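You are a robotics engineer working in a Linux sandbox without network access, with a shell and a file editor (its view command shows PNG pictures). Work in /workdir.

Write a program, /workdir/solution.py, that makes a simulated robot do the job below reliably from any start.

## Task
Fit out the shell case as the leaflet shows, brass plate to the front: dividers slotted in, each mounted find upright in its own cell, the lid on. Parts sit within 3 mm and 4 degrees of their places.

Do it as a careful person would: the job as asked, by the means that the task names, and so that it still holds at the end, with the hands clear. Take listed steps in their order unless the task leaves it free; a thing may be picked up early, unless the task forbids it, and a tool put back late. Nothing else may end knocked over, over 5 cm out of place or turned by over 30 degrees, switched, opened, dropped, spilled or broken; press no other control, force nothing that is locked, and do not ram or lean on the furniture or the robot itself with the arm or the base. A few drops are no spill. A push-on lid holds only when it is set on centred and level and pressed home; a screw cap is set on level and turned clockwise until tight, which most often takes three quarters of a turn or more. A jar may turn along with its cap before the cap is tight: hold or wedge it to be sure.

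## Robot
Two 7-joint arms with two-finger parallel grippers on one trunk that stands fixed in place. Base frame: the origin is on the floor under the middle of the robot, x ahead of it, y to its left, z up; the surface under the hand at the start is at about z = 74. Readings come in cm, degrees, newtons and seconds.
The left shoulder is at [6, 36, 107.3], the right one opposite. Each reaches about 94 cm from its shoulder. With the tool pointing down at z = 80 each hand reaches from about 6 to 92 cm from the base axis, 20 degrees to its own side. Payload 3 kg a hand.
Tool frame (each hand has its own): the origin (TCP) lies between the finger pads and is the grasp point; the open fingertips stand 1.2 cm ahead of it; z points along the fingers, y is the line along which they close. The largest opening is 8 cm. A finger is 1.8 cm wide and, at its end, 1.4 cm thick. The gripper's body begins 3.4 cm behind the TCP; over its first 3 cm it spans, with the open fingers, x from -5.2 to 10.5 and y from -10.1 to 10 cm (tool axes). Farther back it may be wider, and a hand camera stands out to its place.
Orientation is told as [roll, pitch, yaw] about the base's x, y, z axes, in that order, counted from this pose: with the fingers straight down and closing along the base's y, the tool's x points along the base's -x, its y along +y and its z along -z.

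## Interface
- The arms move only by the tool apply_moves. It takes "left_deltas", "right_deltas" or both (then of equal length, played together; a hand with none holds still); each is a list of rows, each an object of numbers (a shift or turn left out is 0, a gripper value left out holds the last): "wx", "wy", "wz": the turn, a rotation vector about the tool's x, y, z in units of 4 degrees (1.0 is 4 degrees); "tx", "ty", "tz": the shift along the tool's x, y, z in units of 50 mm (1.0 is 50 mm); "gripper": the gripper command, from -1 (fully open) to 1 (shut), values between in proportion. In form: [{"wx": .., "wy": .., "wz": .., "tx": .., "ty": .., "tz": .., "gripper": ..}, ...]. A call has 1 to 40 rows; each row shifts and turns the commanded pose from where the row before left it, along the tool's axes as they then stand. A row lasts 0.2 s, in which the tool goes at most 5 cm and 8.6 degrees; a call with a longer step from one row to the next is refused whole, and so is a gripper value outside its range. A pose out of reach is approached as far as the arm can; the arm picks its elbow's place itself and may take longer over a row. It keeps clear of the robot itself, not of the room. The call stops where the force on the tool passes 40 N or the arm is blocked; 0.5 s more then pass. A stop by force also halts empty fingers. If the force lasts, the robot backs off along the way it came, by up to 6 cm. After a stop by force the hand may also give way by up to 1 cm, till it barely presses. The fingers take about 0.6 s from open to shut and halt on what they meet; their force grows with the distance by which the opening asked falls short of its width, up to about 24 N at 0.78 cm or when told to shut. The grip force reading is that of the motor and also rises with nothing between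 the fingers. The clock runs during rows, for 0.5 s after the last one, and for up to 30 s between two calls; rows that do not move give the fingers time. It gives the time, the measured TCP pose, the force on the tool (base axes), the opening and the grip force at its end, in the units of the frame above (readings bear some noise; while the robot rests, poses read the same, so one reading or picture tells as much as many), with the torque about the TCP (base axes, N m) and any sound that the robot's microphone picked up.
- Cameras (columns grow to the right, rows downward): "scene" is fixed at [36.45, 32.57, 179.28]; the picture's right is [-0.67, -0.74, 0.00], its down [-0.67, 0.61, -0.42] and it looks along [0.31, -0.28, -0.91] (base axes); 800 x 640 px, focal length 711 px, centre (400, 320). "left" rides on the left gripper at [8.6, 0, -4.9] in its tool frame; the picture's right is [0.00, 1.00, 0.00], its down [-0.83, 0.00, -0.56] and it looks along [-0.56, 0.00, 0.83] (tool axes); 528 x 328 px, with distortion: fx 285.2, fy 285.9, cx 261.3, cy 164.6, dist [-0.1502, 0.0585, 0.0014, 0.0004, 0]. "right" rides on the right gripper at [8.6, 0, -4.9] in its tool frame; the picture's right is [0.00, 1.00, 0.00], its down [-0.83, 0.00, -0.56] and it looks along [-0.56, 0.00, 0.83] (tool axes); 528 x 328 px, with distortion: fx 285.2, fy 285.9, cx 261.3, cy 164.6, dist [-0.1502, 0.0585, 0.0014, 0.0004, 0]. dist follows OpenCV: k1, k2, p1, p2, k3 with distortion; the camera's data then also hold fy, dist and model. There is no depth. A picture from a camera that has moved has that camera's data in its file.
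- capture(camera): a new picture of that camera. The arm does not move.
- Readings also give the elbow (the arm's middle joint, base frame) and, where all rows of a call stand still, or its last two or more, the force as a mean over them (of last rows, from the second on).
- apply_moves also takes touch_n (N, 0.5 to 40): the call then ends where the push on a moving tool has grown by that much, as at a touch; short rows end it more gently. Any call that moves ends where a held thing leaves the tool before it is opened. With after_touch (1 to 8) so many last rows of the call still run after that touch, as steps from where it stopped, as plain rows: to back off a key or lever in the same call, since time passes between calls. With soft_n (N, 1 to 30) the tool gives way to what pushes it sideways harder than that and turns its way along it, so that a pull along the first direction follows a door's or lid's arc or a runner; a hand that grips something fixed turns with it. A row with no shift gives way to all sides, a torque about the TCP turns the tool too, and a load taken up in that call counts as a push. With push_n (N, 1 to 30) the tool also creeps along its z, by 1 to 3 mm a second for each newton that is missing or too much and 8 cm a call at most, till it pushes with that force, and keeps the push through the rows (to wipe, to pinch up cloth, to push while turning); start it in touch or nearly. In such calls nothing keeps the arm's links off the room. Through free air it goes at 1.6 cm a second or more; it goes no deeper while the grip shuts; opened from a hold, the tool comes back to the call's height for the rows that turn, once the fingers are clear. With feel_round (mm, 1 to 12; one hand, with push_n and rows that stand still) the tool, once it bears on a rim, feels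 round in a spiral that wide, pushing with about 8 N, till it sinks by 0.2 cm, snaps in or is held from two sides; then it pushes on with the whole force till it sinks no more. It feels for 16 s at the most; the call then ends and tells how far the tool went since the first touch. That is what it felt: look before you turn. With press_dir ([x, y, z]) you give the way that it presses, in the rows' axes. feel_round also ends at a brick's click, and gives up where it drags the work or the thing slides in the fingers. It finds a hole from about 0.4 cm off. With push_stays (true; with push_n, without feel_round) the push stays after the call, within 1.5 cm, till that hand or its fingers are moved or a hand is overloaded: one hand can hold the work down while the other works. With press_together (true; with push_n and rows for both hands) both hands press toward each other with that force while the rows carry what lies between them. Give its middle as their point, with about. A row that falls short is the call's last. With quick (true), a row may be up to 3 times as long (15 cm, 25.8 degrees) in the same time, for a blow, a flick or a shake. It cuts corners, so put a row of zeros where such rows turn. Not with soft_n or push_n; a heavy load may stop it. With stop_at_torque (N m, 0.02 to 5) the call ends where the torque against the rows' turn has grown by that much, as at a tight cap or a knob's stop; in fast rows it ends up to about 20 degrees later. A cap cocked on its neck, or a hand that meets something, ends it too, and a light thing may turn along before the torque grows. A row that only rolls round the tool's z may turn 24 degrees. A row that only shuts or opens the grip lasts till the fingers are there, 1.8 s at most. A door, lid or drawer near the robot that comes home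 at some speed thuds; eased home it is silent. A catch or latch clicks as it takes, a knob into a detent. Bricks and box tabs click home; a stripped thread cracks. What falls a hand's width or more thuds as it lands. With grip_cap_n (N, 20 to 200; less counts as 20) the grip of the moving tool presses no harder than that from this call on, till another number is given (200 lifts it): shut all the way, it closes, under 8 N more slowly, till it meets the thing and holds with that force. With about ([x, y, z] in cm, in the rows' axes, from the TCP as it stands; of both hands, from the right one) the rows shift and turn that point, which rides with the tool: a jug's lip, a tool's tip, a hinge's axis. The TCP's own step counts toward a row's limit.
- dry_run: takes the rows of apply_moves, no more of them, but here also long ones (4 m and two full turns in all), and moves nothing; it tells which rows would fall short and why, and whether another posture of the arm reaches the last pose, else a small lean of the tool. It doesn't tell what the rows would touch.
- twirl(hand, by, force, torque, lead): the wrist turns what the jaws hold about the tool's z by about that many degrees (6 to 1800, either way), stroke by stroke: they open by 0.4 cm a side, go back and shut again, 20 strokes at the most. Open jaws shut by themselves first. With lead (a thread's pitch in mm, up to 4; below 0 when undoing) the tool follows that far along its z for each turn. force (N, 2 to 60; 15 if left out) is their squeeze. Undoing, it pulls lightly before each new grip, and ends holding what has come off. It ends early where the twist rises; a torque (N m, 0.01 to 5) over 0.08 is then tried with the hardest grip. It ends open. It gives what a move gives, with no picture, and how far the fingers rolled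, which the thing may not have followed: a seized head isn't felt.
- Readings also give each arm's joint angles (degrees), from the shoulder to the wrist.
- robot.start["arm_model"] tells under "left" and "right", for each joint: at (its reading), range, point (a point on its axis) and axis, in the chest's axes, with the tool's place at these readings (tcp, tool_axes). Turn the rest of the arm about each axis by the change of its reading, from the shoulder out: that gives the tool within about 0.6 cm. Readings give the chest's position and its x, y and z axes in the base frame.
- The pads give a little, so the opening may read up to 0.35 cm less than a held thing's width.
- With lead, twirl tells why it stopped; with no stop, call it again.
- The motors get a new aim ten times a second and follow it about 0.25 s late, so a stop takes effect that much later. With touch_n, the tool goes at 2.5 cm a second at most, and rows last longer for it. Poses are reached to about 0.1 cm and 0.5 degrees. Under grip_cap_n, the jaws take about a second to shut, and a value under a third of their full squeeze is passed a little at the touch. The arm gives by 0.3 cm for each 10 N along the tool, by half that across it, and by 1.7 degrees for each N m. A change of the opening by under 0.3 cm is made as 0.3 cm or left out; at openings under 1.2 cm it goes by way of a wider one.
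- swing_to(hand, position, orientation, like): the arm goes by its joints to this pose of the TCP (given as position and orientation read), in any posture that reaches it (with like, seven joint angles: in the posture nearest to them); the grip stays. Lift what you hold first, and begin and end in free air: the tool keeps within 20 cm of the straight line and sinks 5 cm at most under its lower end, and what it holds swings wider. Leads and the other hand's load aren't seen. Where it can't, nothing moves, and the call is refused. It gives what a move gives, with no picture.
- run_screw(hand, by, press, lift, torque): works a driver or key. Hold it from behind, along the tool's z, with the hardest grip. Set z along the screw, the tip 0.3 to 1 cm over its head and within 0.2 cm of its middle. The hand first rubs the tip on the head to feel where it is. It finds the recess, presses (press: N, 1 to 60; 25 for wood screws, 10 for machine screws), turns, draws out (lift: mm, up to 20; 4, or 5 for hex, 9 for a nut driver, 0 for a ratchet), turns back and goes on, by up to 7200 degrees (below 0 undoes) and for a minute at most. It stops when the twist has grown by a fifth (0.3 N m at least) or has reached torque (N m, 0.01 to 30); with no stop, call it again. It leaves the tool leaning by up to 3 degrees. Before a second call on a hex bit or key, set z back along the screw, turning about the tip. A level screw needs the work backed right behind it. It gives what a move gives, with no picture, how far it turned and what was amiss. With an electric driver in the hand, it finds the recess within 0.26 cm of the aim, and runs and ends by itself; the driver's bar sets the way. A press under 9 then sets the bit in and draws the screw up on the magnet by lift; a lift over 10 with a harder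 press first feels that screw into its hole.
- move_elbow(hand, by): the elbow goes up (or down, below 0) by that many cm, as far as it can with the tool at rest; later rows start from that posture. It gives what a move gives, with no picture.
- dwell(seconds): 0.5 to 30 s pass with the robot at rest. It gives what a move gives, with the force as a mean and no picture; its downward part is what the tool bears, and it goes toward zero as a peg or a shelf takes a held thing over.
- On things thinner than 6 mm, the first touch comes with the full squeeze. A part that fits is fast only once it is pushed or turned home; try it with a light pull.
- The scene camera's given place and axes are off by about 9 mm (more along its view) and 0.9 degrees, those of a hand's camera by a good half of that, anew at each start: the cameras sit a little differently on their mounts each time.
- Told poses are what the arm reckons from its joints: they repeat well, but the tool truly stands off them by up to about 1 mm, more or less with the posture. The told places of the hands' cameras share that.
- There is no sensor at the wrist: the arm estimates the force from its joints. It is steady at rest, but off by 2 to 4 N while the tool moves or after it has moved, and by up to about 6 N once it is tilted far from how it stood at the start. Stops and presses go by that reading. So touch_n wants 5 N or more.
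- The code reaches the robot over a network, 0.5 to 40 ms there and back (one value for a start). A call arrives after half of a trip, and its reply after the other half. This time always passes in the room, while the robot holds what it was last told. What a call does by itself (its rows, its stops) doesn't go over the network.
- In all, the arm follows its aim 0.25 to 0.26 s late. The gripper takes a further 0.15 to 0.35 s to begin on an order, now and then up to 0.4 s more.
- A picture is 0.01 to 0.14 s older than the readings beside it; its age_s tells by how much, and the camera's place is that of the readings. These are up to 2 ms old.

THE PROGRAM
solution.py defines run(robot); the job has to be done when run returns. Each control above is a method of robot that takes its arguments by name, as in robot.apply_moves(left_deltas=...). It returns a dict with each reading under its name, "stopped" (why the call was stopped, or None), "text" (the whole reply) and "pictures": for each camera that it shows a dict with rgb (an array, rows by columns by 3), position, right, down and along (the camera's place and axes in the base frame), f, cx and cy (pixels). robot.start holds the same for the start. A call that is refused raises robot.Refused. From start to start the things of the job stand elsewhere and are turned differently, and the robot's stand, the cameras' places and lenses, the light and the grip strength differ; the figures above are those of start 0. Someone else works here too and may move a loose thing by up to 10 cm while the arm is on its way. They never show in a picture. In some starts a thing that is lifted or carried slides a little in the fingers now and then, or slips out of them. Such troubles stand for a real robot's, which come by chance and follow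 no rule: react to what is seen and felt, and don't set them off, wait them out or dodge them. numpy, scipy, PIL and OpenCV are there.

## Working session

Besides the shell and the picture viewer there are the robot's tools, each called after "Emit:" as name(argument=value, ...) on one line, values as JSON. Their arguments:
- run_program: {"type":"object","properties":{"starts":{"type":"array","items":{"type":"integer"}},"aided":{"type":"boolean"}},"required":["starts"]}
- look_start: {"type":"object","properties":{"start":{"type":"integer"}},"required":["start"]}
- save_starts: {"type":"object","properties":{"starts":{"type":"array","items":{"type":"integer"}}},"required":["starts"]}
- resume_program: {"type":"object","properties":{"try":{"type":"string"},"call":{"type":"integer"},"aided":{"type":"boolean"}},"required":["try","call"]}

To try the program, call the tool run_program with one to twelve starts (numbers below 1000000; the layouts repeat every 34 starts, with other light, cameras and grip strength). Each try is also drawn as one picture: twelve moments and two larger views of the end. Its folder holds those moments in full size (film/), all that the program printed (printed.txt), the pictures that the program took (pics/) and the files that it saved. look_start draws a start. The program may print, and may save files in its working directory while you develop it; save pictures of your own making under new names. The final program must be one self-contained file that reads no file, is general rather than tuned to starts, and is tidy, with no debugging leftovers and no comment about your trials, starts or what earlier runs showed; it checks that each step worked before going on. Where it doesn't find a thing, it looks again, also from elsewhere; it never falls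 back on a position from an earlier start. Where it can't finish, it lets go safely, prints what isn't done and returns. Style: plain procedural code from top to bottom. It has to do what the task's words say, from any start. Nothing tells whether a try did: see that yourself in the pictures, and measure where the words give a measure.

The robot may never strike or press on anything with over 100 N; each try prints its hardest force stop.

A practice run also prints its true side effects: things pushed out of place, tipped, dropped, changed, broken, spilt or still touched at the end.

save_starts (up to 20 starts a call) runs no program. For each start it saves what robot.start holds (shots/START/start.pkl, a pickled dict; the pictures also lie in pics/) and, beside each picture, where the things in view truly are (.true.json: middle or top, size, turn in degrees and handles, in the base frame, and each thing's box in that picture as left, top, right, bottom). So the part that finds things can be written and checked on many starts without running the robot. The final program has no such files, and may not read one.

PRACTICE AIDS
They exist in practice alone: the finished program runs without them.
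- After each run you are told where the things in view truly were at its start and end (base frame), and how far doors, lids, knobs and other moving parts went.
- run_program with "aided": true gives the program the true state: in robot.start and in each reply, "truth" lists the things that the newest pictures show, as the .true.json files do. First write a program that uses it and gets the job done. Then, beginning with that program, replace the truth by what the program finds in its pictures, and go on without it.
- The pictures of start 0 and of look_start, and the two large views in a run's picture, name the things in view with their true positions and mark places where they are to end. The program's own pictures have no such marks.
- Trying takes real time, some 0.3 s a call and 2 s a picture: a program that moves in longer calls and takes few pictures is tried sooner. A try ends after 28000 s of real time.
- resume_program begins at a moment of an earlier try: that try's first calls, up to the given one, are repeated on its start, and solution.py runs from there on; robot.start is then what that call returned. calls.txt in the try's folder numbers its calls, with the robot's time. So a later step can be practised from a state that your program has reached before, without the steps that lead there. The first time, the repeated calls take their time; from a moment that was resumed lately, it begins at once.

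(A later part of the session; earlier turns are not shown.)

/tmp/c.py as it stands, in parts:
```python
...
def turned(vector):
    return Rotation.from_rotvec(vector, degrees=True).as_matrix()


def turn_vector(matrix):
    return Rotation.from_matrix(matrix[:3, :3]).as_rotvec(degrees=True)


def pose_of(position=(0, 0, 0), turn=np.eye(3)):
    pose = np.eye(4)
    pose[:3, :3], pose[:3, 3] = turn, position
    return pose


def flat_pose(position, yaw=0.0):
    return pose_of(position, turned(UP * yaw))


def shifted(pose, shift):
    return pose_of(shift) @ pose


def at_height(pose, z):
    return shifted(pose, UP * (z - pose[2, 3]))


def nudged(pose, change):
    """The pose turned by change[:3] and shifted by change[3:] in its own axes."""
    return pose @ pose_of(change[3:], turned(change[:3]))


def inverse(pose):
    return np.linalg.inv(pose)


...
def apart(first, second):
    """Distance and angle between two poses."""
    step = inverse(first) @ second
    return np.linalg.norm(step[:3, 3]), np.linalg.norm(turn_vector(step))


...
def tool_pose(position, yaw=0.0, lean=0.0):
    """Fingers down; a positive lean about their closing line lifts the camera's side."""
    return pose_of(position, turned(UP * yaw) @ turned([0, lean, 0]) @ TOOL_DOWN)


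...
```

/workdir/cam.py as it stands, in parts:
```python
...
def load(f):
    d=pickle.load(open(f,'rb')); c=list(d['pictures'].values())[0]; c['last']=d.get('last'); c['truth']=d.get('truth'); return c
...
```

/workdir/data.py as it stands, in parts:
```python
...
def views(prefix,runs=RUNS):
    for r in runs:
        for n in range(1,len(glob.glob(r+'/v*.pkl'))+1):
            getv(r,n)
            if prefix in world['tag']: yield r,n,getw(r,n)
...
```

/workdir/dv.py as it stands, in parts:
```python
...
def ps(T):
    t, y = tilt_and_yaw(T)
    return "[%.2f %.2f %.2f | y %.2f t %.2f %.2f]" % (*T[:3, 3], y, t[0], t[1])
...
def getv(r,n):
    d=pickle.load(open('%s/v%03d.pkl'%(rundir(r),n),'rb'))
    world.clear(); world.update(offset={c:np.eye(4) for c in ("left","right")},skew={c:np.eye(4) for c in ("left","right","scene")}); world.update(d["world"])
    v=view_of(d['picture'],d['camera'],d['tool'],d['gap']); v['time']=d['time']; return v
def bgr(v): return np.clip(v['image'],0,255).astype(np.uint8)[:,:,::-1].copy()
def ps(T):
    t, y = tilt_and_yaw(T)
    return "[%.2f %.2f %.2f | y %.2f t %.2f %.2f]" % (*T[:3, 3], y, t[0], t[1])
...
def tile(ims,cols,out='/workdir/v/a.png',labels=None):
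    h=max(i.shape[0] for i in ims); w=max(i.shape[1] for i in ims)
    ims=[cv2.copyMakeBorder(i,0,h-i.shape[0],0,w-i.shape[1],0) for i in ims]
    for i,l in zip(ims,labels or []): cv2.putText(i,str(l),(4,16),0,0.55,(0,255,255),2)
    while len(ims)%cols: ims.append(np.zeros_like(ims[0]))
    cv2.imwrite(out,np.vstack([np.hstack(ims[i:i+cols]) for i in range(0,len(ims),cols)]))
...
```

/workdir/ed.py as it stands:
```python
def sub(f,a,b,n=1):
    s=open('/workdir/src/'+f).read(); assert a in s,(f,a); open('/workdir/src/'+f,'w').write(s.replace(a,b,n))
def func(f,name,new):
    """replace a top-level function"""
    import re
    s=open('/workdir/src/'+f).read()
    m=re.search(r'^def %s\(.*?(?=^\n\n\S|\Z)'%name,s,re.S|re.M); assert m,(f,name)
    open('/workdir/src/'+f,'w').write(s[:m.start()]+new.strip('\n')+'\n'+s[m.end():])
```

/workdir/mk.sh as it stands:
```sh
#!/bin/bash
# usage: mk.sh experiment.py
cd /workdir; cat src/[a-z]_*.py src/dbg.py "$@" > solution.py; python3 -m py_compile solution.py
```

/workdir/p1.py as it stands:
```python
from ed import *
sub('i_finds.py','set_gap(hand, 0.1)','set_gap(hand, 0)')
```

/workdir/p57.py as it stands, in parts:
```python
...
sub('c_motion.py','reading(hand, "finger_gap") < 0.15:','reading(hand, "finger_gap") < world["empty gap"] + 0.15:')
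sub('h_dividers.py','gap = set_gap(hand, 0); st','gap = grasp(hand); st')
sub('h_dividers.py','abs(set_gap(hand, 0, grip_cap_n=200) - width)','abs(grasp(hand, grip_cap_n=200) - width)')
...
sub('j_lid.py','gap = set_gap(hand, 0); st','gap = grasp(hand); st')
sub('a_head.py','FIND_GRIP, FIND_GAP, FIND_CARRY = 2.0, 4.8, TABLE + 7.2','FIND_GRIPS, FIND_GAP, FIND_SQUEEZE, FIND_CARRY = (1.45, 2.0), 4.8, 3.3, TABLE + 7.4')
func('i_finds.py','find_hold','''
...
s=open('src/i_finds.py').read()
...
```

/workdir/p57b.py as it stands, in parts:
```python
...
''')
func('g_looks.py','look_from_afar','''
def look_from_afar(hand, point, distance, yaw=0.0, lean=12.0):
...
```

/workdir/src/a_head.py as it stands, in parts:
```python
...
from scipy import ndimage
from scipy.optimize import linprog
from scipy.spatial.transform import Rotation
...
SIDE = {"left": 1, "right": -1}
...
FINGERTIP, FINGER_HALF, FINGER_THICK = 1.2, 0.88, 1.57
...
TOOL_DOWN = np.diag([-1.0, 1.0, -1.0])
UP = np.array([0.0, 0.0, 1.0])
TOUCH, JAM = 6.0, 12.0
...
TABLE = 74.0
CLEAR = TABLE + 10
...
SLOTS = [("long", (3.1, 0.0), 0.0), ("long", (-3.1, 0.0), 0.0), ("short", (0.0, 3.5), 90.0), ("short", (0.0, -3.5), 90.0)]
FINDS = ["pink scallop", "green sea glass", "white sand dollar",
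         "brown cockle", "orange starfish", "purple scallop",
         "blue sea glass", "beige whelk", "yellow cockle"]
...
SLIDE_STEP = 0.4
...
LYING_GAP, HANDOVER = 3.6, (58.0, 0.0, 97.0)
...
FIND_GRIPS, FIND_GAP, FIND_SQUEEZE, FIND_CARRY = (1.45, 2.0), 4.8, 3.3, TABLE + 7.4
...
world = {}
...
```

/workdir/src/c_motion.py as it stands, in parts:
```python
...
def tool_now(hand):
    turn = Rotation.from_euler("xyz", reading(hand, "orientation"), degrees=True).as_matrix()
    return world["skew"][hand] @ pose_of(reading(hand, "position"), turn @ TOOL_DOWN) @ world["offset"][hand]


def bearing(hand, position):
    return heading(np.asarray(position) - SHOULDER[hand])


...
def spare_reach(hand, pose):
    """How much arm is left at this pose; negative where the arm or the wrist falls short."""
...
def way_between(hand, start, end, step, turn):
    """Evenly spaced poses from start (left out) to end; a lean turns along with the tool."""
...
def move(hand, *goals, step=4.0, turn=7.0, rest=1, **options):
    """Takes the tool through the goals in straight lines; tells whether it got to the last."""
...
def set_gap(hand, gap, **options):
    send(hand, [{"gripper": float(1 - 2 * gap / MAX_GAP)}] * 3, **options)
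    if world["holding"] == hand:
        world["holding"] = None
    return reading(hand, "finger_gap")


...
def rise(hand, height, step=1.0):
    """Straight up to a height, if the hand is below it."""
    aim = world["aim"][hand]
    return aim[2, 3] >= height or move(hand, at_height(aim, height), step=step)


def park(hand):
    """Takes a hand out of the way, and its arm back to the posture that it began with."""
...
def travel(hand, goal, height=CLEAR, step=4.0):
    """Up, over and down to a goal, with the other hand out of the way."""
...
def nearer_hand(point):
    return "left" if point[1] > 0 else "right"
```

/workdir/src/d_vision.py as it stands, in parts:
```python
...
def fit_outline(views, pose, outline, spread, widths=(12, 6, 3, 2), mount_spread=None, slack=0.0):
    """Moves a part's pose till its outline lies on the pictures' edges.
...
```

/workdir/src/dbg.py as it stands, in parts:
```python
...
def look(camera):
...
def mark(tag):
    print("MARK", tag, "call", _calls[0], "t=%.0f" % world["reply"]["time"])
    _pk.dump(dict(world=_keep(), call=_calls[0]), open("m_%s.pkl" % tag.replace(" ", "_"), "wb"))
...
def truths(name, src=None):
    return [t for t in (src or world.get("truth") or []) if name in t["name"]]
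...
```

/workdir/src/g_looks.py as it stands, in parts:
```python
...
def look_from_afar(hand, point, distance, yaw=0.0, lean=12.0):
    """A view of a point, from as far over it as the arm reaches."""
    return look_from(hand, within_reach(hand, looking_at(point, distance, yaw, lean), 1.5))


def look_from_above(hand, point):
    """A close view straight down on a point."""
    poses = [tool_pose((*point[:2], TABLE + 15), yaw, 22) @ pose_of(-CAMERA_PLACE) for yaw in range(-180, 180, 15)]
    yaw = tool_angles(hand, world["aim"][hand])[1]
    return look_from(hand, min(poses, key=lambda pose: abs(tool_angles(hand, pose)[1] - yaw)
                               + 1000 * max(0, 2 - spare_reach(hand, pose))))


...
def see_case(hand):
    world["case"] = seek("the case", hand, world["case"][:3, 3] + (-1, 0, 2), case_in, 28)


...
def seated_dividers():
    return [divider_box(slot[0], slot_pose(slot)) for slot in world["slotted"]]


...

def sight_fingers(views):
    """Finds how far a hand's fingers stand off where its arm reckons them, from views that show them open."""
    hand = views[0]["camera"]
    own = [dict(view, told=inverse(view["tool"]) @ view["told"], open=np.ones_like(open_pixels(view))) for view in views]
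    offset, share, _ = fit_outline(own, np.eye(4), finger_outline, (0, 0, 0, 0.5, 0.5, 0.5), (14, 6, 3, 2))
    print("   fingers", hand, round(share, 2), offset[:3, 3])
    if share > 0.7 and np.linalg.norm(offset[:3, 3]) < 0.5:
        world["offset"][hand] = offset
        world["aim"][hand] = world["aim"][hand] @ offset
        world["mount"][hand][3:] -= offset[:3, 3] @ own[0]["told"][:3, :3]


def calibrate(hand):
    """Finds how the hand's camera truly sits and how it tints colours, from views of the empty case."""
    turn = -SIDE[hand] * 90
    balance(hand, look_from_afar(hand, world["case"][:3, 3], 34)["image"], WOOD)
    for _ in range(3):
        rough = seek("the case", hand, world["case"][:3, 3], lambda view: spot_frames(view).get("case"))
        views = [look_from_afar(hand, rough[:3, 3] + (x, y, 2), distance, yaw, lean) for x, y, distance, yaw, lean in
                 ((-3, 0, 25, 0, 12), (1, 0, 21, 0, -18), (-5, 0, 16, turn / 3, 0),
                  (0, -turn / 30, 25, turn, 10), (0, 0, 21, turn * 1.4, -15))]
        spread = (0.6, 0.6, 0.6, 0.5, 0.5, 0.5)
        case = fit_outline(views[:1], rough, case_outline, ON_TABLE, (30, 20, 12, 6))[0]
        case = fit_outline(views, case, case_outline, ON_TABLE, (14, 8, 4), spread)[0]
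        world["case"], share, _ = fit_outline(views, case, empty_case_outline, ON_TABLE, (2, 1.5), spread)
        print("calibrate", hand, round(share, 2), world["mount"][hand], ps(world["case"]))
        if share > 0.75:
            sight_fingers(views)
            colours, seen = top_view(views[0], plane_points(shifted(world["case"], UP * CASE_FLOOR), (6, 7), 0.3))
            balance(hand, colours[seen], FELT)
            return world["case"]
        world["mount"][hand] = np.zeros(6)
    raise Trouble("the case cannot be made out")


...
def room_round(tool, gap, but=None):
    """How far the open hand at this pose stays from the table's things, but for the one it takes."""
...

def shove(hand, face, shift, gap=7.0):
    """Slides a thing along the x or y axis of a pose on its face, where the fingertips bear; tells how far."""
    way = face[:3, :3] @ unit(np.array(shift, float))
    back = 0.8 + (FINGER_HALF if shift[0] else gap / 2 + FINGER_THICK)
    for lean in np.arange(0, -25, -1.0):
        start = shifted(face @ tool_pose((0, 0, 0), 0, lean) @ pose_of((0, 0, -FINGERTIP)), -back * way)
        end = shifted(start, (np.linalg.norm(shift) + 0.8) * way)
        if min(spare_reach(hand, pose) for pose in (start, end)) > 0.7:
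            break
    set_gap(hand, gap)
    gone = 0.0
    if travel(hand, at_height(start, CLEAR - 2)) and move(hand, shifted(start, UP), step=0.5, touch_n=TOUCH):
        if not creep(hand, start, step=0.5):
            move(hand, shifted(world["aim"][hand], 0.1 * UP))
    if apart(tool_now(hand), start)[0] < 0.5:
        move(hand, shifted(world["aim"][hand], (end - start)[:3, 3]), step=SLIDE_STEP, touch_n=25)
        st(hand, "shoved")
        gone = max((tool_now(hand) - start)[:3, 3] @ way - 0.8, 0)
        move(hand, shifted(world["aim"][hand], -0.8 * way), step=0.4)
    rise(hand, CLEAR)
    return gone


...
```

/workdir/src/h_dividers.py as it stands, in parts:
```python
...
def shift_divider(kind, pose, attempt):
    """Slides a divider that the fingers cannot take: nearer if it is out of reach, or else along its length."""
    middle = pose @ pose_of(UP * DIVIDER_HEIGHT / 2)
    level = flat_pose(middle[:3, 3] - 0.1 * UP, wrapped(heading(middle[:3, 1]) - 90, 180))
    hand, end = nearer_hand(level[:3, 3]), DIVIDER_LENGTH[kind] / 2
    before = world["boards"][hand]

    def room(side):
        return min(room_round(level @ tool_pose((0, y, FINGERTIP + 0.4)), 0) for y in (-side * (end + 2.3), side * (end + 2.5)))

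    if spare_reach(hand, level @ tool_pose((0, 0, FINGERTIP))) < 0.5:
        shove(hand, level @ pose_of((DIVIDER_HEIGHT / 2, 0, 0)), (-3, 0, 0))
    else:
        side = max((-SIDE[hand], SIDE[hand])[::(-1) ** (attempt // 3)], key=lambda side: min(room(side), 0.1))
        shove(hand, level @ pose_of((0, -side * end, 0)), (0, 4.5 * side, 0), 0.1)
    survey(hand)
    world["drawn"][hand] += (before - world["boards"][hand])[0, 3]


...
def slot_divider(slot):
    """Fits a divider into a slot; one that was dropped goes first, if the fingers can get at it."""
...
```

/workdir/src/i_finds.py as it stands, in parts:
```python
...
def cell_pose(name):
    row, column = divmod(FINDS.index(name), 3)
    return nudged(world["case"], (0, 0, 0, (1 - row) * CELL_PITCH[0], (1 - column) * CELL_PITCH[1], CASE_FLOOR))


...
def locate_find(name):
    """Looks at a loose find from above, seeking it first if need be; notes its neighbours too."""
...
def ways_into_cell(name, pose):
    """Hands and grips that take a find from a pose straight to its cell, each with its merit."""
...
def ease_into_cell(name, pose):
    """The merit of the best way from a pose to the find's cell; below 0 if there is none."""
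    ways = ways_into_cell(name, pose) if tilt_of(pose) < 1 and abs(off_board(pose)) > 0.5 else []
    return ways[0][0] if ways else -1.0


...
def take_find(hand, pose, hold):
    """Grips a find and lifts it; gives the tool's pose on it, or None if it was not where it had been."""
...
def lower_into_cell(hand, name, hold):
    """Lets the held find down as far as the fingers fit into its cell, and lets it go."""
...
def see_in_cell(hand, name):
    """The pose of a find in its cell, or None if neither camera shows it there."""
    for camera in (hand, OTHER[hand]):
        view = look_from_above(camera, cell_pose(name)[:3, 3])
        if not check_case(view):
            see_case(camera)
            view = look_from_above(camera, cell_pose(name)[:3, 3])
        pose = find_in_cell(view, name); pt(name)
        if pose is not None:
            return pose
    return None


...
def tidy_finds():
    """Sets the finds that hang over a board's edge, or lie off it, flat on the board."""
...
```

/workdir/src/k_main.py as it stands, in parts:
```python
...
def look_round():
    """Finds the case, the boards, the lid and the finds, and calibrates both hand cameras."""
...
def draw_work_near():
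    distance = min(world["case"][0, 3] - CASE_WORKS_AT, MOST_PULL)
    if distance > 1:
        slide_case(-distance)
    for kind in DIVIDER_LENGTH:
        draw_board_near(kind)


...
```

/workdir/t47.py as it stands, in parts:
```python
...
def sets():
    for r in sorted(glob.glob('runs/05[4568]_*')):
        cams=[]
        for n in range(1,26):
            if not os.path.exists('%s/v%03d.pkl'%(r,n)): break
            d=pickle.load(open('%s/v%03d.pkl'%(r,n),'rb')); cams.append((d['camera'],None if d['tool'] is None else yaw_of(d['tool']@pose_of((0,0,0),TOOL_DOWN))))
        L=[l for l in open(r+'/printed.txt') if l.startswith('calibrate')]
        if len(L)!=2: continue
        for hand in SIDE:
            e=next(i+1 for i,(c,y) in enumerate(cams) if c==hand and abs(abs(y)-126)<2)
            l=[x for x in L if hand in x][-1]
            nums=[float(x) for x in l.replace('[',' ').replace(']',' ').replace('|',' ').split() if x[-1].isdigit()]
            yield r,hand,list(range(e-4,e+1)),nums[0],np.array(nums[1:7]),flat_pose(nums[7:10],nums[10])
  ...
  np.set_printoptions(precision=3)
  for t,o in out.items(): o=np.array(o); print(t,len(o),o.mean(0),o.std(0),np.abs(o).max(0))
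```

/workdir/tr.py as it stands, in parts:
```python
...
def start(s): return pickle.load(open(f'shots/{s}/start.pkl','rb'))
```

```bash
cd /workdir; cat t56.py; for r in runs/059_* runs/058_*; do grep -h -B1 "   CELL" $r/printed.txt | grep check_case | awk '{print $NF}'; done | sort -n | uniq -c | head -30; cat chk.py
```

```text
from dv import *
import re
ims=[];lab=[];N=0;bad={}
V={'narrow':((0,0,.2,.1,.1,0),(10,5,3,2)),'wide':((0,0,.2,.1,.1,0),(22,10,5,3,2)),'widez':((0,0,.3,.3,.3,.1),(22,10,5,3,2))}
for r in sorted(glob.glob('runs/05[89]_*')):
    L=open(r+'/printed.txt').read()
    for n in sorted({int(m[1]) for m in re.finditer(r'CELL .* (\d+) \[',L)}):
        v=getv(r,n); T=[t for t in world['truth'] if t['name']=='shell case']
        if not T: continue
        if '058' in r: v['told']=world['skew'][v['camera']]@pose_of(pickle.load(open('%s/v%03d.pkl'%(r,n),'rb'))['picture']['position'],(inverse(world['skew'][v['camera']])@v['told'])[:3,:3])
        v['screens']=seated_dividers(); c=world['case']; N+=1
        F={k:fit_outline([v],c,case_outline,*a) for k,a in V.items()}
        P=np.array([f[0][:2,3] for f in F.values()])
        if np.ptp(P,axis=0).max()>0.12 or min(f[1] for f in F.values())<0.55:
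            print(r[5:],n,*['%s %s %.2f %s|'%(k,f[0][:2,3]-T[0]['centre'][:2],f[1],f[2][3:5]) for k,f in F.items()])
            if len(ims)<6 and abs(F['widez'][0][0,3]-T[0]['centre'][0])>0.5: ims+=[overlay(v,[(F[k][0],case_outline)],1.2) for k in ('narrow','widez')]; lab+=[n,n]
print(N); tile(ims,2,labels=lab)
      2 0.68
      2 0.7
      1 0.71
      1 0.73
      1 0.74
      1 0.76
      2 0.77
      2 0.78
      1 0.79
      3 0.8
      3 0.83
      1 0.84
      3 0.85
      2 0.86
      5 0.87
      7 0.88
      1 0.89
      7 0.9
      8 0.91
      7 0.92
     11 0.93
     21 0.94
     14 0.95
     18 0.96
     28 0.97
     38 0.98
     59 0.99
     80 1.0
"""errors of the finds by truth: chk.py RUNGLOB.."""
import pickle,glob,sys,re,numpy as np
from dv import FINDS,wrapped
def errors(T):
    D=[t for t in T if 'divider' in t['name'] and abs(t['foot_top_z'][0]-75.2)<0.1]; C=[t for t in T if t['name']=='shell case']
    cen=np.mean([t['centre'][:2] for t in (D if len(D)==4 else [])+C],0)
    yaws=[wrapped(t['yaw'],90) for t in D+C]; yaw=np.mean(yaws)
    R=np.array([[np.cos(np.radians(yaw)),-np.sin(np.radians(yaw))],[np.sin(np.radians(yaw)),np.cos(np.radians(yaw))]])
    out={}
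    for t in T:
        n=t['name'].replace('mounted ','')
        if n in FINDS:
            r,c=divmod(FINDS.index(n),3)
            e=R.T@(np.array(t['centre'][:2])-cen)-((1-r)*6.2,(1-c)*7)
            out[n]=(*e,wrapped(t['yaw']+90-yaw,72 if 'star' in n or 'dollar' in n else 360))
    return out,yaw
if __name__=='__main__':
  for r in sorted(sum([glob.glob('/workdir/runs/%s*'%a) for a in sys.argv[1:]],[])):
    try: A,ya=errors(pickle.load(open(r+'/m_checked.pkl','rb'))['world']['truth']); B,yb=errors(pickle.load(open(r+'/m_end.pkl','rb'))['world']['truth'])
    except Exception as e: print(r,'-',e); continue
    M={}
    for l in open(r+'/printed.txt'):
        m=re.match(r'\s+CELL (.*) (\d+) \[(\S+) (\S+) \S+ \| y (\S+)',l)
        if m: M[m[1]]=tuple(map(float,m.groups()[2:]))
    print('==',r,ya,yb)
    for n in FINDS: print('  %-18s'%n,*['%5.2f %5.2f %5.1f |'%(X[n]) if n in X else ' '*17+' |' for X in (M,A,B)])
```

```bash
cd /workdir; sed -i "s#runs/05\[4568\]_\*#runs/05[45689]_*#" t47.py; time python3 t47.py 2>&1 | tail -22; grep -h "fingers\|calibrate" runs/059_*/printed.txt
```

```text
runs/054_start100 left [-0.05  0.03  0.11  0.07 -0.08  0.05] [-0.04  0.02  0.09  0.03 -0.05  0.03] [-0.04  0.01  0.09  0.03 -0.06  0.07]
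runs/054_start103 right [-0.03  0.02 -0.2   0.04 -0.16  0.12] [ 0.03  0.01 -0.16 -0.01 -0.15  0.36] [ 0.02  0.01 -0.18  0.   -0.16  0.1 ]
runs/056_start100 left [-0.05  0.03  0.12  0.07 -0.08  0.07] [-0.03  0.01  0.09  0.03 -0.06  0.04] [-0.03  0.01  0.09  0.03 -0.06  0.05]
runs/056_start103 right [-0.06  0.04 -0.2   0.06 -0.17  0.06] [ 0.03  0.01 -0.17 -0.   -0.16  0.36] [ 0.02  0.02 -0.18  0.02 -0.17  0.02]
runs/058_start122 right [-0.09  0.04 -0.15 -0.01  0.03  0.05] [-0.03  0.02 -0.13  0.    0.01 -0.02] [-0.04  0.03 -0.13  0.01  0.01 -0.06]
runs/058_start123 right [ 0.04 -0.12 -0.03  0.01 -0.18  0.45] [-0.01  0.01 -0.04 -0.03 -0.06  0.22] [-0.01 -0.01 -0.04 -0.03 -0.07  0.47]
runs/059_start123 right [ 0.03 -0.15 -0.03  0.03 -0.2   0.61] [-0.02  0.01 -0.04 -0.02 -0.07  0.05] [-0.02 -0.   -0.04 -0.03 -0.07  0.36]
runs/059_start134 left [-0.02 -0.04 -0.1  -0.03  0.06  0.15] [-0.01  0.01 -0.09 -0.01  0.07 -0.1 ] [-0.01  0.01 -0.09 -0.01  0.07 -0.04]
joint 72 [-0.026 -0.004 -0.012 -3.628  3.641  0.073] [ 0.025  0.039  0.05  15.065 15.129  0.167] [ 0.094  0.148  0.2   74.313 74.209  0.606]
0.15 72 [-0.01   0.02  -0.019 -3.512  3.702 -0.232] [ 0.014  0.018  0.044 14.569 15.374  0.477] [ 0.036  0.073  0.174 75.484 74.204  3.545]
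0.4 72 [-0.012  0.014 -0.017 -3.534  3.683 -0.12 ] [ 0.013  0.014  0.044 14.655 15.299  0.34 ] [ 0.037  0.044  0.18  75.371 73.334  2.436]
calibrate left 0.99 [-0.64  0.02  0.5   0.16 -0.56  0.95] [73.79 4.52 74.00 | y 0.26 t 0.00 0.00]
   fingers left 0.93 [-0.01 -0.04  0.01]
calibrate right 0.91 [-0.17 -0.01 -0.51  0.18  0.19  0.94] [73.83 4.30 74.00 | y 0.60 t 0.00 0.00]
   fingers right 0.98 [ 0.02 -0.15 -0.03]
calibrate left 0.97 [ 1.21  0.56  0.02 -0.23  0.38 -0.78] [73.84 4.35 74.00 | y 0.01 t 0.00 0.00]
   fingers left 0.99 [-0.09 -0.   -0.05]
calibrate right 0.97 [ 0.29  0.16  0.24 -0.97  0.49  1.46] [73.82 4.47 74.00 | y -0.12 t 0.00 0.00]
   fingers right 0.97 [-0.04  0.   -0.02]
calibrate left 0.99 [ 0.34  0.11 -0.17  0.12  0.13 -0.01] [73.79 4.48 74.00 | y 0.02 t 0.00 0.00]
   fingers left 0.97 [-0.02  0.    0.01]
calibrate right 0.97 [0.19 0.11 0.23 0.5  0.26 1.4 ] [73.85 4.41 74.00 | y -0.42 t 0.00 0.00]
   fingers right 0.93 [-0.02  0.01 -0.06]
calibrate left 0.97 [ 0.43 -0.09 -0.28  0.51  0.14 -1.23] [73.83 4.51 74.00 | y 0.09 t 0.00 0.00]
   fingers left 0.95 [-0.05  0.01 -0.04]
calibrate right 0.96 [-0.36  0.31 -0.09  0.08 -0.5  -0.68] [73.85 4.45 74.00 | y 0.16 t 0.00 0.00]
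   fingers right 0.95 [-0.03 -0.05  0.04]
calibrate left 0.98 [ 0.32 -0.36 -0.28  0.21  0.13 -0.52] [73.80 -0.45 74.00 | y -0.19 t 0.00 0.00]
   fingers left 0.96 [-0.04  0.01 -0.02]
calibrate right 0.99 [-0.68  0.13 -0.11  0.61  0.12  0.79] [73.75 -0.42 74.00 | y 0.08 t 0.00 0.00]
   fingers right 0.97 [-0.02  0.02 -0.  ]
calibrate left 0.97 [ 0.66  1.08 -0.27  0.17 -0.07 -0.61] [73.76 14.49 74.00 | y 0.16 t 0.00 0.00]
   fingers left 0.99 [-0.04 -0.05 -0.03]
calibrate right 0.98 [-0.1  -0.02  0.   -0.74  0.17 -0.74] [73.81 14.48 74.00 | y 0.01 t 0.00 0.00]
   fingers right 0.97 [-0.02  0.03 -0.04]
calibrate left 0.98 [ 0.25  0.36  0.18  0.02 -0.08  0.41] [73.76 9.44 74.00 | y 0.05 t 0.00 0.00]
   fingers left 0.93 [-0.03 -0.07  0.01]
calibrate right 0.98 [-0.59 -0.04  0.83  0.18  0.16  0.18] [73.73 9.57 74.00 | y -0.14 t 0.00 0.00]
   fingers right 0.89 [0.01 0.05 0.03]
calibrate left 0.98 [-0.09 -0.04 -0.67 -0.56  0.34 -0.35] [78.77 9.56 74.00 | y 0.14 t 0.00 0.00]
   fingers left 0.99 [-0.02 -0.04 -0.1 ]
calibrate right 0.97 [-0.1  -0.56 -0.02  0.11  0.22  0.58] [78.80 9.52 74.00 | y -0.02 t 0.00 0.00]
   fingers right 0.98 [-0.03  0.02 -0.02]
real	0m35.292s
user	0m34.738s
sys	0m0.325s
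```

```bash
cd /workdir; sed -i 's#for t,o in out.items(): o=np.array(o);#for t,o in out.items(): o=np.array(o); o=o[np.abs(o[:,3:5]).max(1)<3];#' t47.py; time python3 t47.py 2>&1 | tail -3
```

```text
joint 68 [-0.027 -0.004 -0.013  0.007 -0.01   0.06 ] [0.025 0.04  0.052 0.04  0.066 0.157] [0.094 0.148 0.2   0.08  0.201 0.606]
0.15 68 [-0.011  0.021 -0.02  -0.002 -0.005 -0.204] [0.014 0.017 0.045 0.022 0.057 0.244] [0.036 0.073 0.174 0.052 0.157 0.826]
0.4 68 [-0.012  0.014 -0.018 -0.002 -0.007 -0.104] [0.013 0.014 0.045 0.022 0.057 0.173] [0.037 0.044 0.18  0.052 0.166 0.535]
real	0m32.993s
user	0m32.994s
sys	0m0.180s
```

```bash
cd /workdir; grep -H "EVENT slip" runs/05[4-9]_*/printed.txt | sed 's#runs/##; s#/printed.txt:EVENT##' | cut -c1-200; cat e28.py; cat e24.py; cat full.py; cat mkstate.py
```

```text
054_start100 slip 1 view 105 [62.29 18.65 80.08] short divider [68.9, 14.7, 76.5] y-90 t0; long divider [65.8, 11.2, 76.5] y0 t0
054_start103 slip 1 view 89 [ 61.04 -19.34  81.01] purple scallop [61.9, -23.4, 75.7] y136 t165; beige whelk [65.4, -13.0, 76.1] y-170 t0
054_start108 slip 1 view 81 [73.12 -6.24 81.12] white sand dollar [73.3, -9.8, 75.5] y-20 t21; orange starfish [72.0, -14.0, 75.8] y52 t0
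055_start113 slip 1 view 67 [69.97 -2.52 84.  ] long divider [68.5, -0.1, 76.5] y-180 t0; green sea glass [68.3, -5.3, 78.6] y-12 t0
055_start115 slip 1 view 20 [ 54.79 -15.06  81.24] green sea glass [53.7, -14.3, 74.8] y-137 t0; beige whelk [64.3, -13.8, 76.1] y125 t0
055_start118 slip 1 view 99 [ 55.93 -24.34  76.58] pink scallop [65.1, -24.5, 75.7] y-11 t165; yellow cockle [58.8, -1.9, 76.3] y2 t0
055_start119 slip 1 view 126 [65.46 -1.94 81.18] short divider [65.5, 1.5, 76.5] y90 t0; white sand dollar [71.6, -1.9, 76.1] y0 t0
058_start122 slip 1 view 32 [67.97  8.21 80.81] long divider [68.1, 4.5, 76.5] y0 t0; orange starfish [73.4, -11.4, 75.8] y79 t0
058_start125 slip 1 view 72 [72.36 -9.31 81.44] white sand dollar [73.0, -13.4, 72.4] y-37 t180; short divider [65.7, -3.4, 76.5] y90 t0
059_start123 slip 1 view 32 [79.69 35.95 82.66] long divider [77.1, 32.7, 75.0] y-3 t90; long divider [84.4, 32.2, 76.1] y-3 t0
059_start123 slip 2 view 117 [59.08 -3.26 79.91] yellow cockle [59.0, -3.1, 76.3] y-11 t0; beige whelk [59.1, 3.9, 76.5] y-1 t0
059_start131 slip 1 view 100 [59.2  -8.91 81.35] yellow cockle [62.4, -13.7, 75.5] y-14 t14; purple scallop [65.1, -7.3, 76.2] y0 t0
_lower = lower_divider; _first = set(); _rng = np.random.default_rng(int(__import__("time").time()))
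def lower_divider(hand, slot, turn, hold):
    if slot not in _first:
        _first.add(slot); e = _rng.choice([-1, 1], 3) * (0.18, 0.15, 0.3)
        hold = flat_pose((e[0], e[1], 0), e[2]) @ hold; print("   biased", e)
    return _lower(hand, slot, turn, hold)
_into = lower_into_cell
def lower_into_cell(hand, name, hold):
    if name in _first or ("whelk" not in name and _rng.random() < 0.5): return _into(hand, name, hold)
    _first.add(name)
    for _ in range(50):
        e = _rng.uniform(-1, 1, 3) * (0.6, 0.9, 70)
        goal = at_height(cell_pose(name) @ flat_pose((e[0], e[1], 0), e[2]) @ hold, TABLE + CASE_HEIGHT + FINGERTIP + 0.2)
        if spare_reach(hand, goal) > 0.7: break
    print("   DROP", name, e)
    travel(hand, at_height(goal, FIND_CARRY), FIND_CARRY); move(hand, goal, step=0.5, touch_n=TOUCH)
    return True
def do_job():
    global grid_outline
    look_round(); tidy_finds(); mark("looked")
    draw_work_near(); mark("drawn")
    _inject.update(rng=np.random.default_rng(int(abs(world["case"][0, 3]) * 1e4) % 10000), p=1.0, span=(7, 19))
    try:
        for slot in SLOTS:
            _inject["left"] = 1
            slot_divider(slot)
    except Trouble as t:
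        print("Stopped:", t); let_go(); grid_outline = case_outline
    mark("slotted")
    put_case_back()
    _inject.update(left=1, span=(16, 30))
    put_lid_on(); mark("shut")
def put_work_back(): pass
def run(robot):
    try:
        _run(_Counter(robot))
        mark("end")
    except Exception:
        import traceback; traceback.print_exc(file=__import__("sys").stdout)
    print("\n" * 2500)
import sys,pickle,base64,zlib,glob
r=glob.glob('/workdir/runs/%s*'%sys.argv[1])[0]; t=sys.argv[2]
d=pickle.load(open('%s/%s.pkl'%(r,t if t[0]=='v' and t[1].isdigit() else 'm_'+t),'rb'))
d={'world':{k:v for k,v in d['world'].items() if k!='truth'},'call':d['call']}
open('/workdir/state.py','w').write('STATE = %r\n'%base64.b64encode(zlib.compress(pickle.dumps(d))).decode())
print(r.split('/')[-1],'call',d['call'])
```

```bash
cd /workdir; cat > p60.py <<'EOF'
from ed import *
func('g_looks.py','check_case','''
def check_case(view, outline=case_outline, least=0.5):
    """Brings the case's pose up to date from a close view; tells whether it is about where it was."""
    view["screens"] = view.get("screens", []) + seated_dividers()
    fits = [fit_outline([view], world["case"], outline, (0, 0, 0.2, 0.1, 0.1, 0), (*wide, 10, 5, 3, 2)) for wide in ((), (22,))]
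    pose, share, _ = max(fits, key=lambda fit: fit[1] - apart(fit[0], world["case"])[0] / 4)
    print("   check_case", view["n"], ps(inverse(world["case"]) @ pose), round(share, 2))
    if share < least or apart(pose, world["case"])[0] > (1.0 if share > 0.85 else 0.4):
        return False
    world["case"] = pose
    return True
''')
sub('i_finds.py','''        if not check_case(view):
            see_case(camera)
            view = look_from_above(camera, cell_pose(name)[:3, 3])
''','''        if not check_case(view, least=0.78):
            see_case(camera)
            view = look_from_above(camera, cell_pose(name)[:3, 3])
            check_case(view)
''')
sub('g_looks.py','def calibrate(hand):','''def even_out_mount(views, case):
    """Makes the camera's place on its hand agree best with where each view sees the case; gives the case's pose."""
    def moved(values):
        return case @ flat_pose((*values[6:8], 0), values[8])

    def misses(values):
        steps = [inverse(nudged(view["told"], values[:6])) @ moved(values) @ eye for view, eye in zip(views, eyes)]
        return np.concatenate([np.r_[0.4 * turn_vector(step), step[:3, 3]] for step in steps])

    hand = views[0]["camera"]
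    eyes = [inverse(fit_outline([view], case, empty_case_outline, np.full(6, 2), (6, 3, 2, 1.5))[0]) @ view["pose"] for view in views]
    values = least_squares(misses, np.r_[world["mount"][hand], 0, 0, 0]).x
    world["mount"][hand] = values[:6]
    return moved(values)


def calibrate(hand):''')
sub('g_looks.py','''            sight_fingers(views)
''','''            world["case"] = even_out_mount(views, world["case"]); print("   evened", world["mount"][hand], ps(world["case"]))
            sight_fingers(views)
''')
sub('a_head.py','from scipy.optimize import linprog','from scipy.optimize import least_squares, linprog')
sub('g_looks.py','def shove(hand, face, shift, gap=7.0):','def shove(hand, face, shift, gap=7.0, force=25.0):')
sub('g_looks.py','step=SLIDE_STEP, touch_n=25)','step=SLIDE_STEP * force / 25, touch_n=force)')
sub('h_dividers.py','(-3, 0, 0))','(-3, 0, 0), force=JAM)')
sub('h_dividers.py','(0, 4.5 * side, 0), 0.1)','(0, 4.5 * side, 0), 0.1, JAM)')
sub('h_dividers.py','''        return min(room_round(level @ tool_pose((0, y, FINGERTIP + 0.4)), 0) for y in (-side * (end + 2.3), side * (end + 2.5)))''',
'''        return min(room_round(level @ tool_pose((0, side * y, FINGERTIP + 0.4)), 0) for y in (-end - 2.3, end + 1.5, end + 3.5))''')
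EOF
cp -r src src_bak_059; PYTHONPATH=. python3 p60.py; python3 - <<'EOF'
from dv import *
L=[('runs/054_start103',90),('runs/054_start103',91),('runs/055_start118',100),('runs/055_start118',101),('runs/055_start113',68),('runs/055_start113',69)]
tile([cv2.resize(bgr(getv(r,n)),None,fx=1.3,fy=1.3) for r,n in L],2,labels=[r[-3:]+' %d'%n for r,n in L])
EOF
```

```text
(no output)
```

View /workdir/v/a.png

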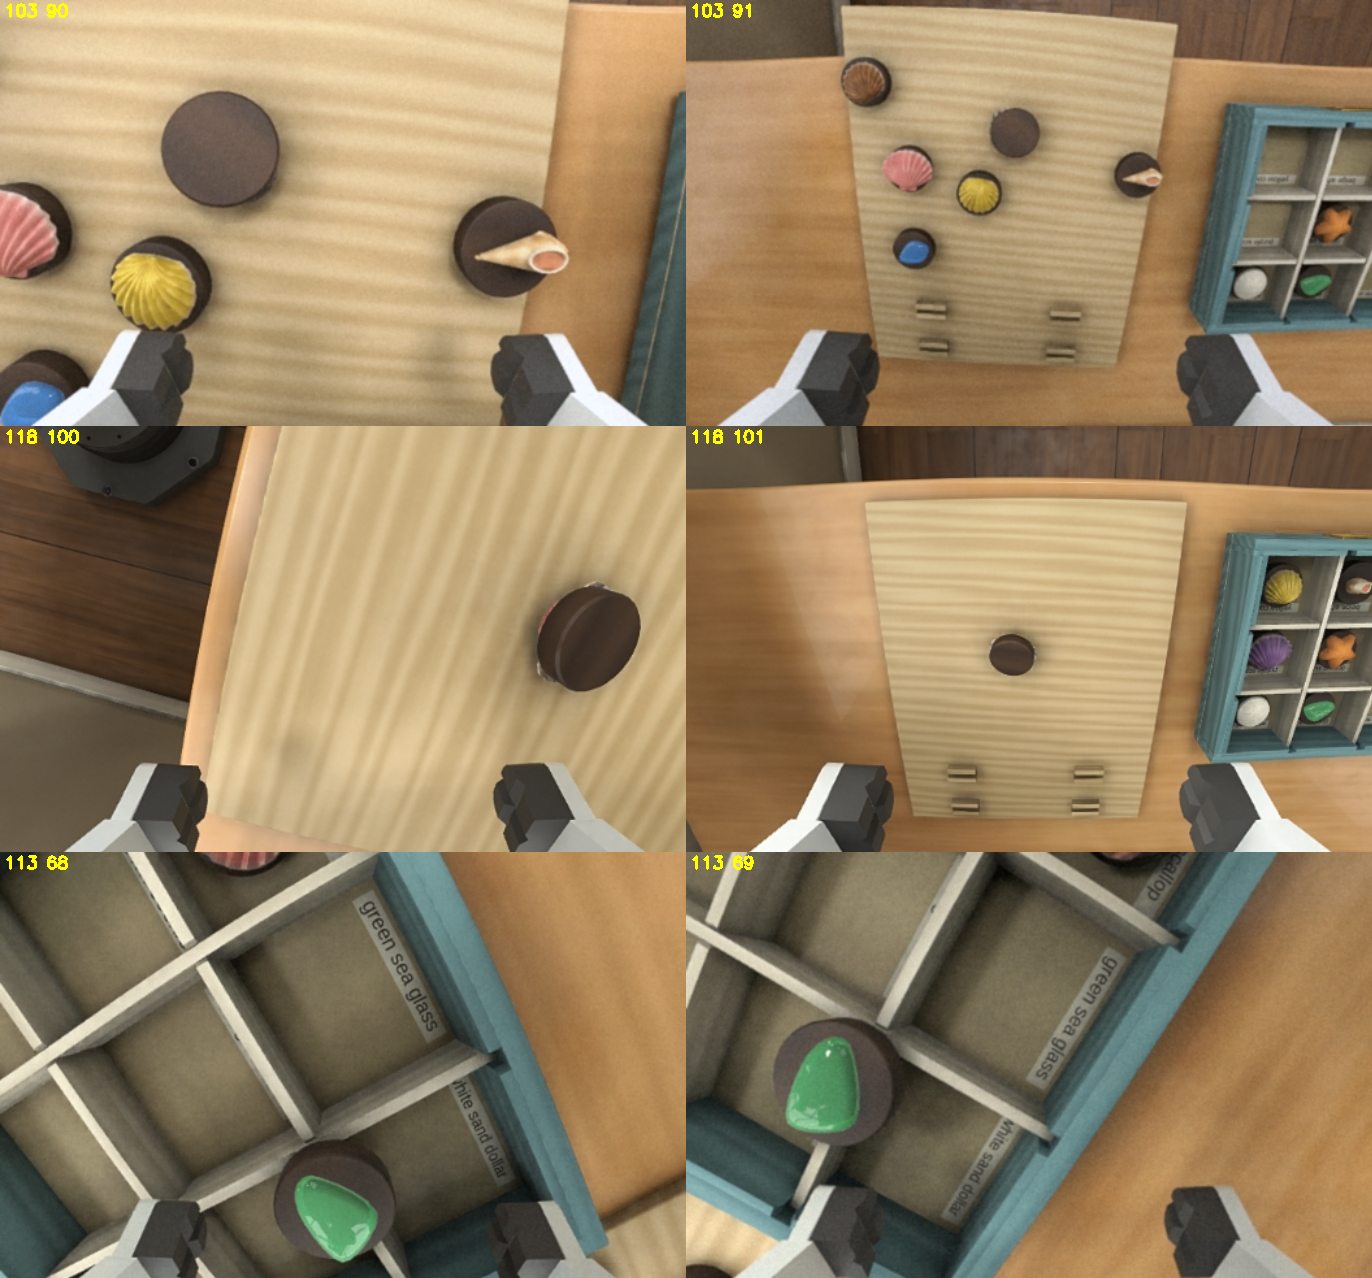

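```bash
cd /workdir; python3 - <<'EOF'
from dv import *
v=getv('runs/054_start103',90)
for t in world['truth']:
    if 'purple' in t['name'] or 'whelk' in t['name']: print(t)
d=pickle.load(open('shots/0/start.pkl','rb')) if glob.glob('shots/0/start.pkl') else None
am=d['arm_model']
for j in am['left']['joints'] if 'joints' in am['left'] else am['left'].items(): print(j)
EOF
grep -h "MARK" runs/059_start12[89]/printed.txt; ls runs | tail -12
```

```text
{'name': 'mounted purple scallop', 'centre': [61.9, -23.4, 75.7], 'size': [4.1, 3.8, 2.1], 'yaw': 46.0, 'tilt': 165, 'foot_top_z': [74.1, 77.3]}
{'name': 'mounted beige whelk', 'centre': [65.4, -13.0, 76.1], 'size': [3.8, 3.8, 2.6], 'yaw': 100.0, 'tilt': 0, 'foot_top_z': [74.8, 77.4]}
('at', [10.47, -11.73, 6.46, 134.44, 1.56, 57.23, 15.95])
('range', [[-164.0, 164.0], [-99.0, 99.0], [-164.0, 164.0], [6.0, 174.0], [-164.0, 164.0], [-33.0, 179.0], [-209.0, 119.0]])
('point', [[6.0, 36.0, 0.0], [6.0, 36.0, 0.0], [-0.32, 37.17, 30.94], [7.41, 34.8, 32.61], [42.68, 24.48, 18.75], [42.68, 24.48, 18.75], [51.14, 22.06, 8.05]])
('axis', [[0.0, 0.0, -1.0], [0.1818, 0.9833, 0.0], [0.1999, -0.0369, -0.9791], [0.289, 0.9571, 0.0229], [-0.8084, 0.2312, 0.5414], [0.2749, 0.9615, -0.0001], [0.0002, 0.0, 1.0]])
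('slides', [False, False, False, False, False, False, False])
('tcp', [51.14, 22.06, -1.95])
('tool_axes', [[-1.0, 0.0001, 0.0002], [0.0001, 1.0, 0.0], [-0.0002, 0.0, -1.0]])
MARK looked call 40 t=68
MARK tidied call 91 t=169
MARK drawn call 135 t=265
MARK slotted call 364 t=636
MARK placed call 709 t=1181
MARK checked call 804 t=1347
MARK shut call 836 t=1395
MARK end call 865 t=1478
MARK looked call 40 t=68
MARK tidied call 56 t=102
MARK drawn call 99 t=196
MARK slotted call 327 t=566
MARK placed call 647 t=1049
MARK checked call 760 t=1244
MARK shut call 794 t=1295
MARK end call 823 t=1378
058_start124
058_start125
058_start126
058_start127
059_start123
059_start128
059_start129
059_start130
059_start131
059_start132
059_start133
059_start134
```

```bash
cd /workdir; cat > e31.py <<'EOF'
_rng = np.random.default_rng(int(__import__("time").time() * 1000) % 100000)
def _dry():
    for giver in SIDE:
      for roll in (0, 90, 180, 270):
        out = []
        for hand in SIDE:
            park(hand)
            goal = pose_of(HANDOVER, turned((-90 * SIDE[hand], 0, 0)) @ turned(UP * (roll + 90 * (hand != giver))) @ TOOL_DOWN)
            way = [world["aim"][hand]] + way_between(hand, world["aim"][hand], goal, 4, 7)
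            steps = [inverse(a) @ b for a, b in zip(way, way[1:])][:40]
            rows = [dict(zip(("wx", "wy", "wz", "tx", "ty", "tz"), np.r_[turn_vector(s) / 4, s[:3, 3] / 5].round(6).tolist())) for s in steps]
            r = world["robot"].dry_run(**{f"{hand}_deltas": rows})
            print("DRY", giver, roll, hand, goal[:3, 2], goal[:3, 0], len(way), "%.1f" % spare_reach(hand, goal), r["text"][:230].replace("\n", " "))
def _drop(name):
    pose = locate_find(name)
    if ease_into_cell(name, pose) < 0.1: return False
    merit, hand, start, hold = ways_into_cell(name, pose)[0]
    hold = take_find(hand, start, hold)
    if hold is None: return False
    if _rng.random() < 0.25:
        lower_into_cell(hand, name, hold); del world["finds"][name]; world["placed"].append(name); return True
    way = way_between(hand, world["aim"][hand], at_height(cell_pose(name) @ hold, FIND_CARRY), 0.5, 3)
    at = way[_rng.integers(len(way))]
    lean = _rng.choice([0, 25, 50, 70, 80, 90])
    at = nudged(shifted(at, UP * lean / 40), (0, lean, 0, 0, 0, 0))
    if spare_reach(hand, at) < 0.5: at = way[len(way) // 2]; lean = -1
    travel(hand, shifted(at, UP * (lean > 0)), FIND_CARRY); move(hand, at, step=0.5, touch_n=TOUCH)
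    set_gap(hand, 4.6)
    point = np.array([*tool_now(hand)[:2, 3], TABLE + 2])
    rise(hand, CLEAR + 4)
    del world["finds"][name]
    world["tag"] = (name, point)
    hand = nearer_hand(point)
    views = [look_from_afar(hand, point, 22, bearing(hand, point) / 3 + yaw, lean) for yaw, lean in ((-60, 4), (0, 30), (60, 4))]
    look("scene"); T = truths(name)
    print("STRAY", name, views[0]["n"], "lean", lean, point[:2], T and (T[0]["centre"], T[0]["tilt"]))
    if T: world["finds"][name] = flat_pose((*T[0]["centre"][:2], T[0]["centre"][2] - 1))
    return True
def do_job():
    look_round(); mark("looked")
    if world["case"][1, 3] < 2: _dry()
    tidy_finds(); draw_work_near()
    for slot in SLOTS: slot_divider(slot)
    mark("slotted")
    done = set()
    for name in sorted(FINDS, key=lambda n: -(FINDS.index(n) % 3)) * 2:
        try:
            if name not in done and _drop(name): done.add(name)
        except (Trouble, Slipped) as t:
            print("skip", name, t); done.add(name)
def put_work_back(): pass
EOF
./mk.sh e31.py full.py
```

```text
(no output)
```

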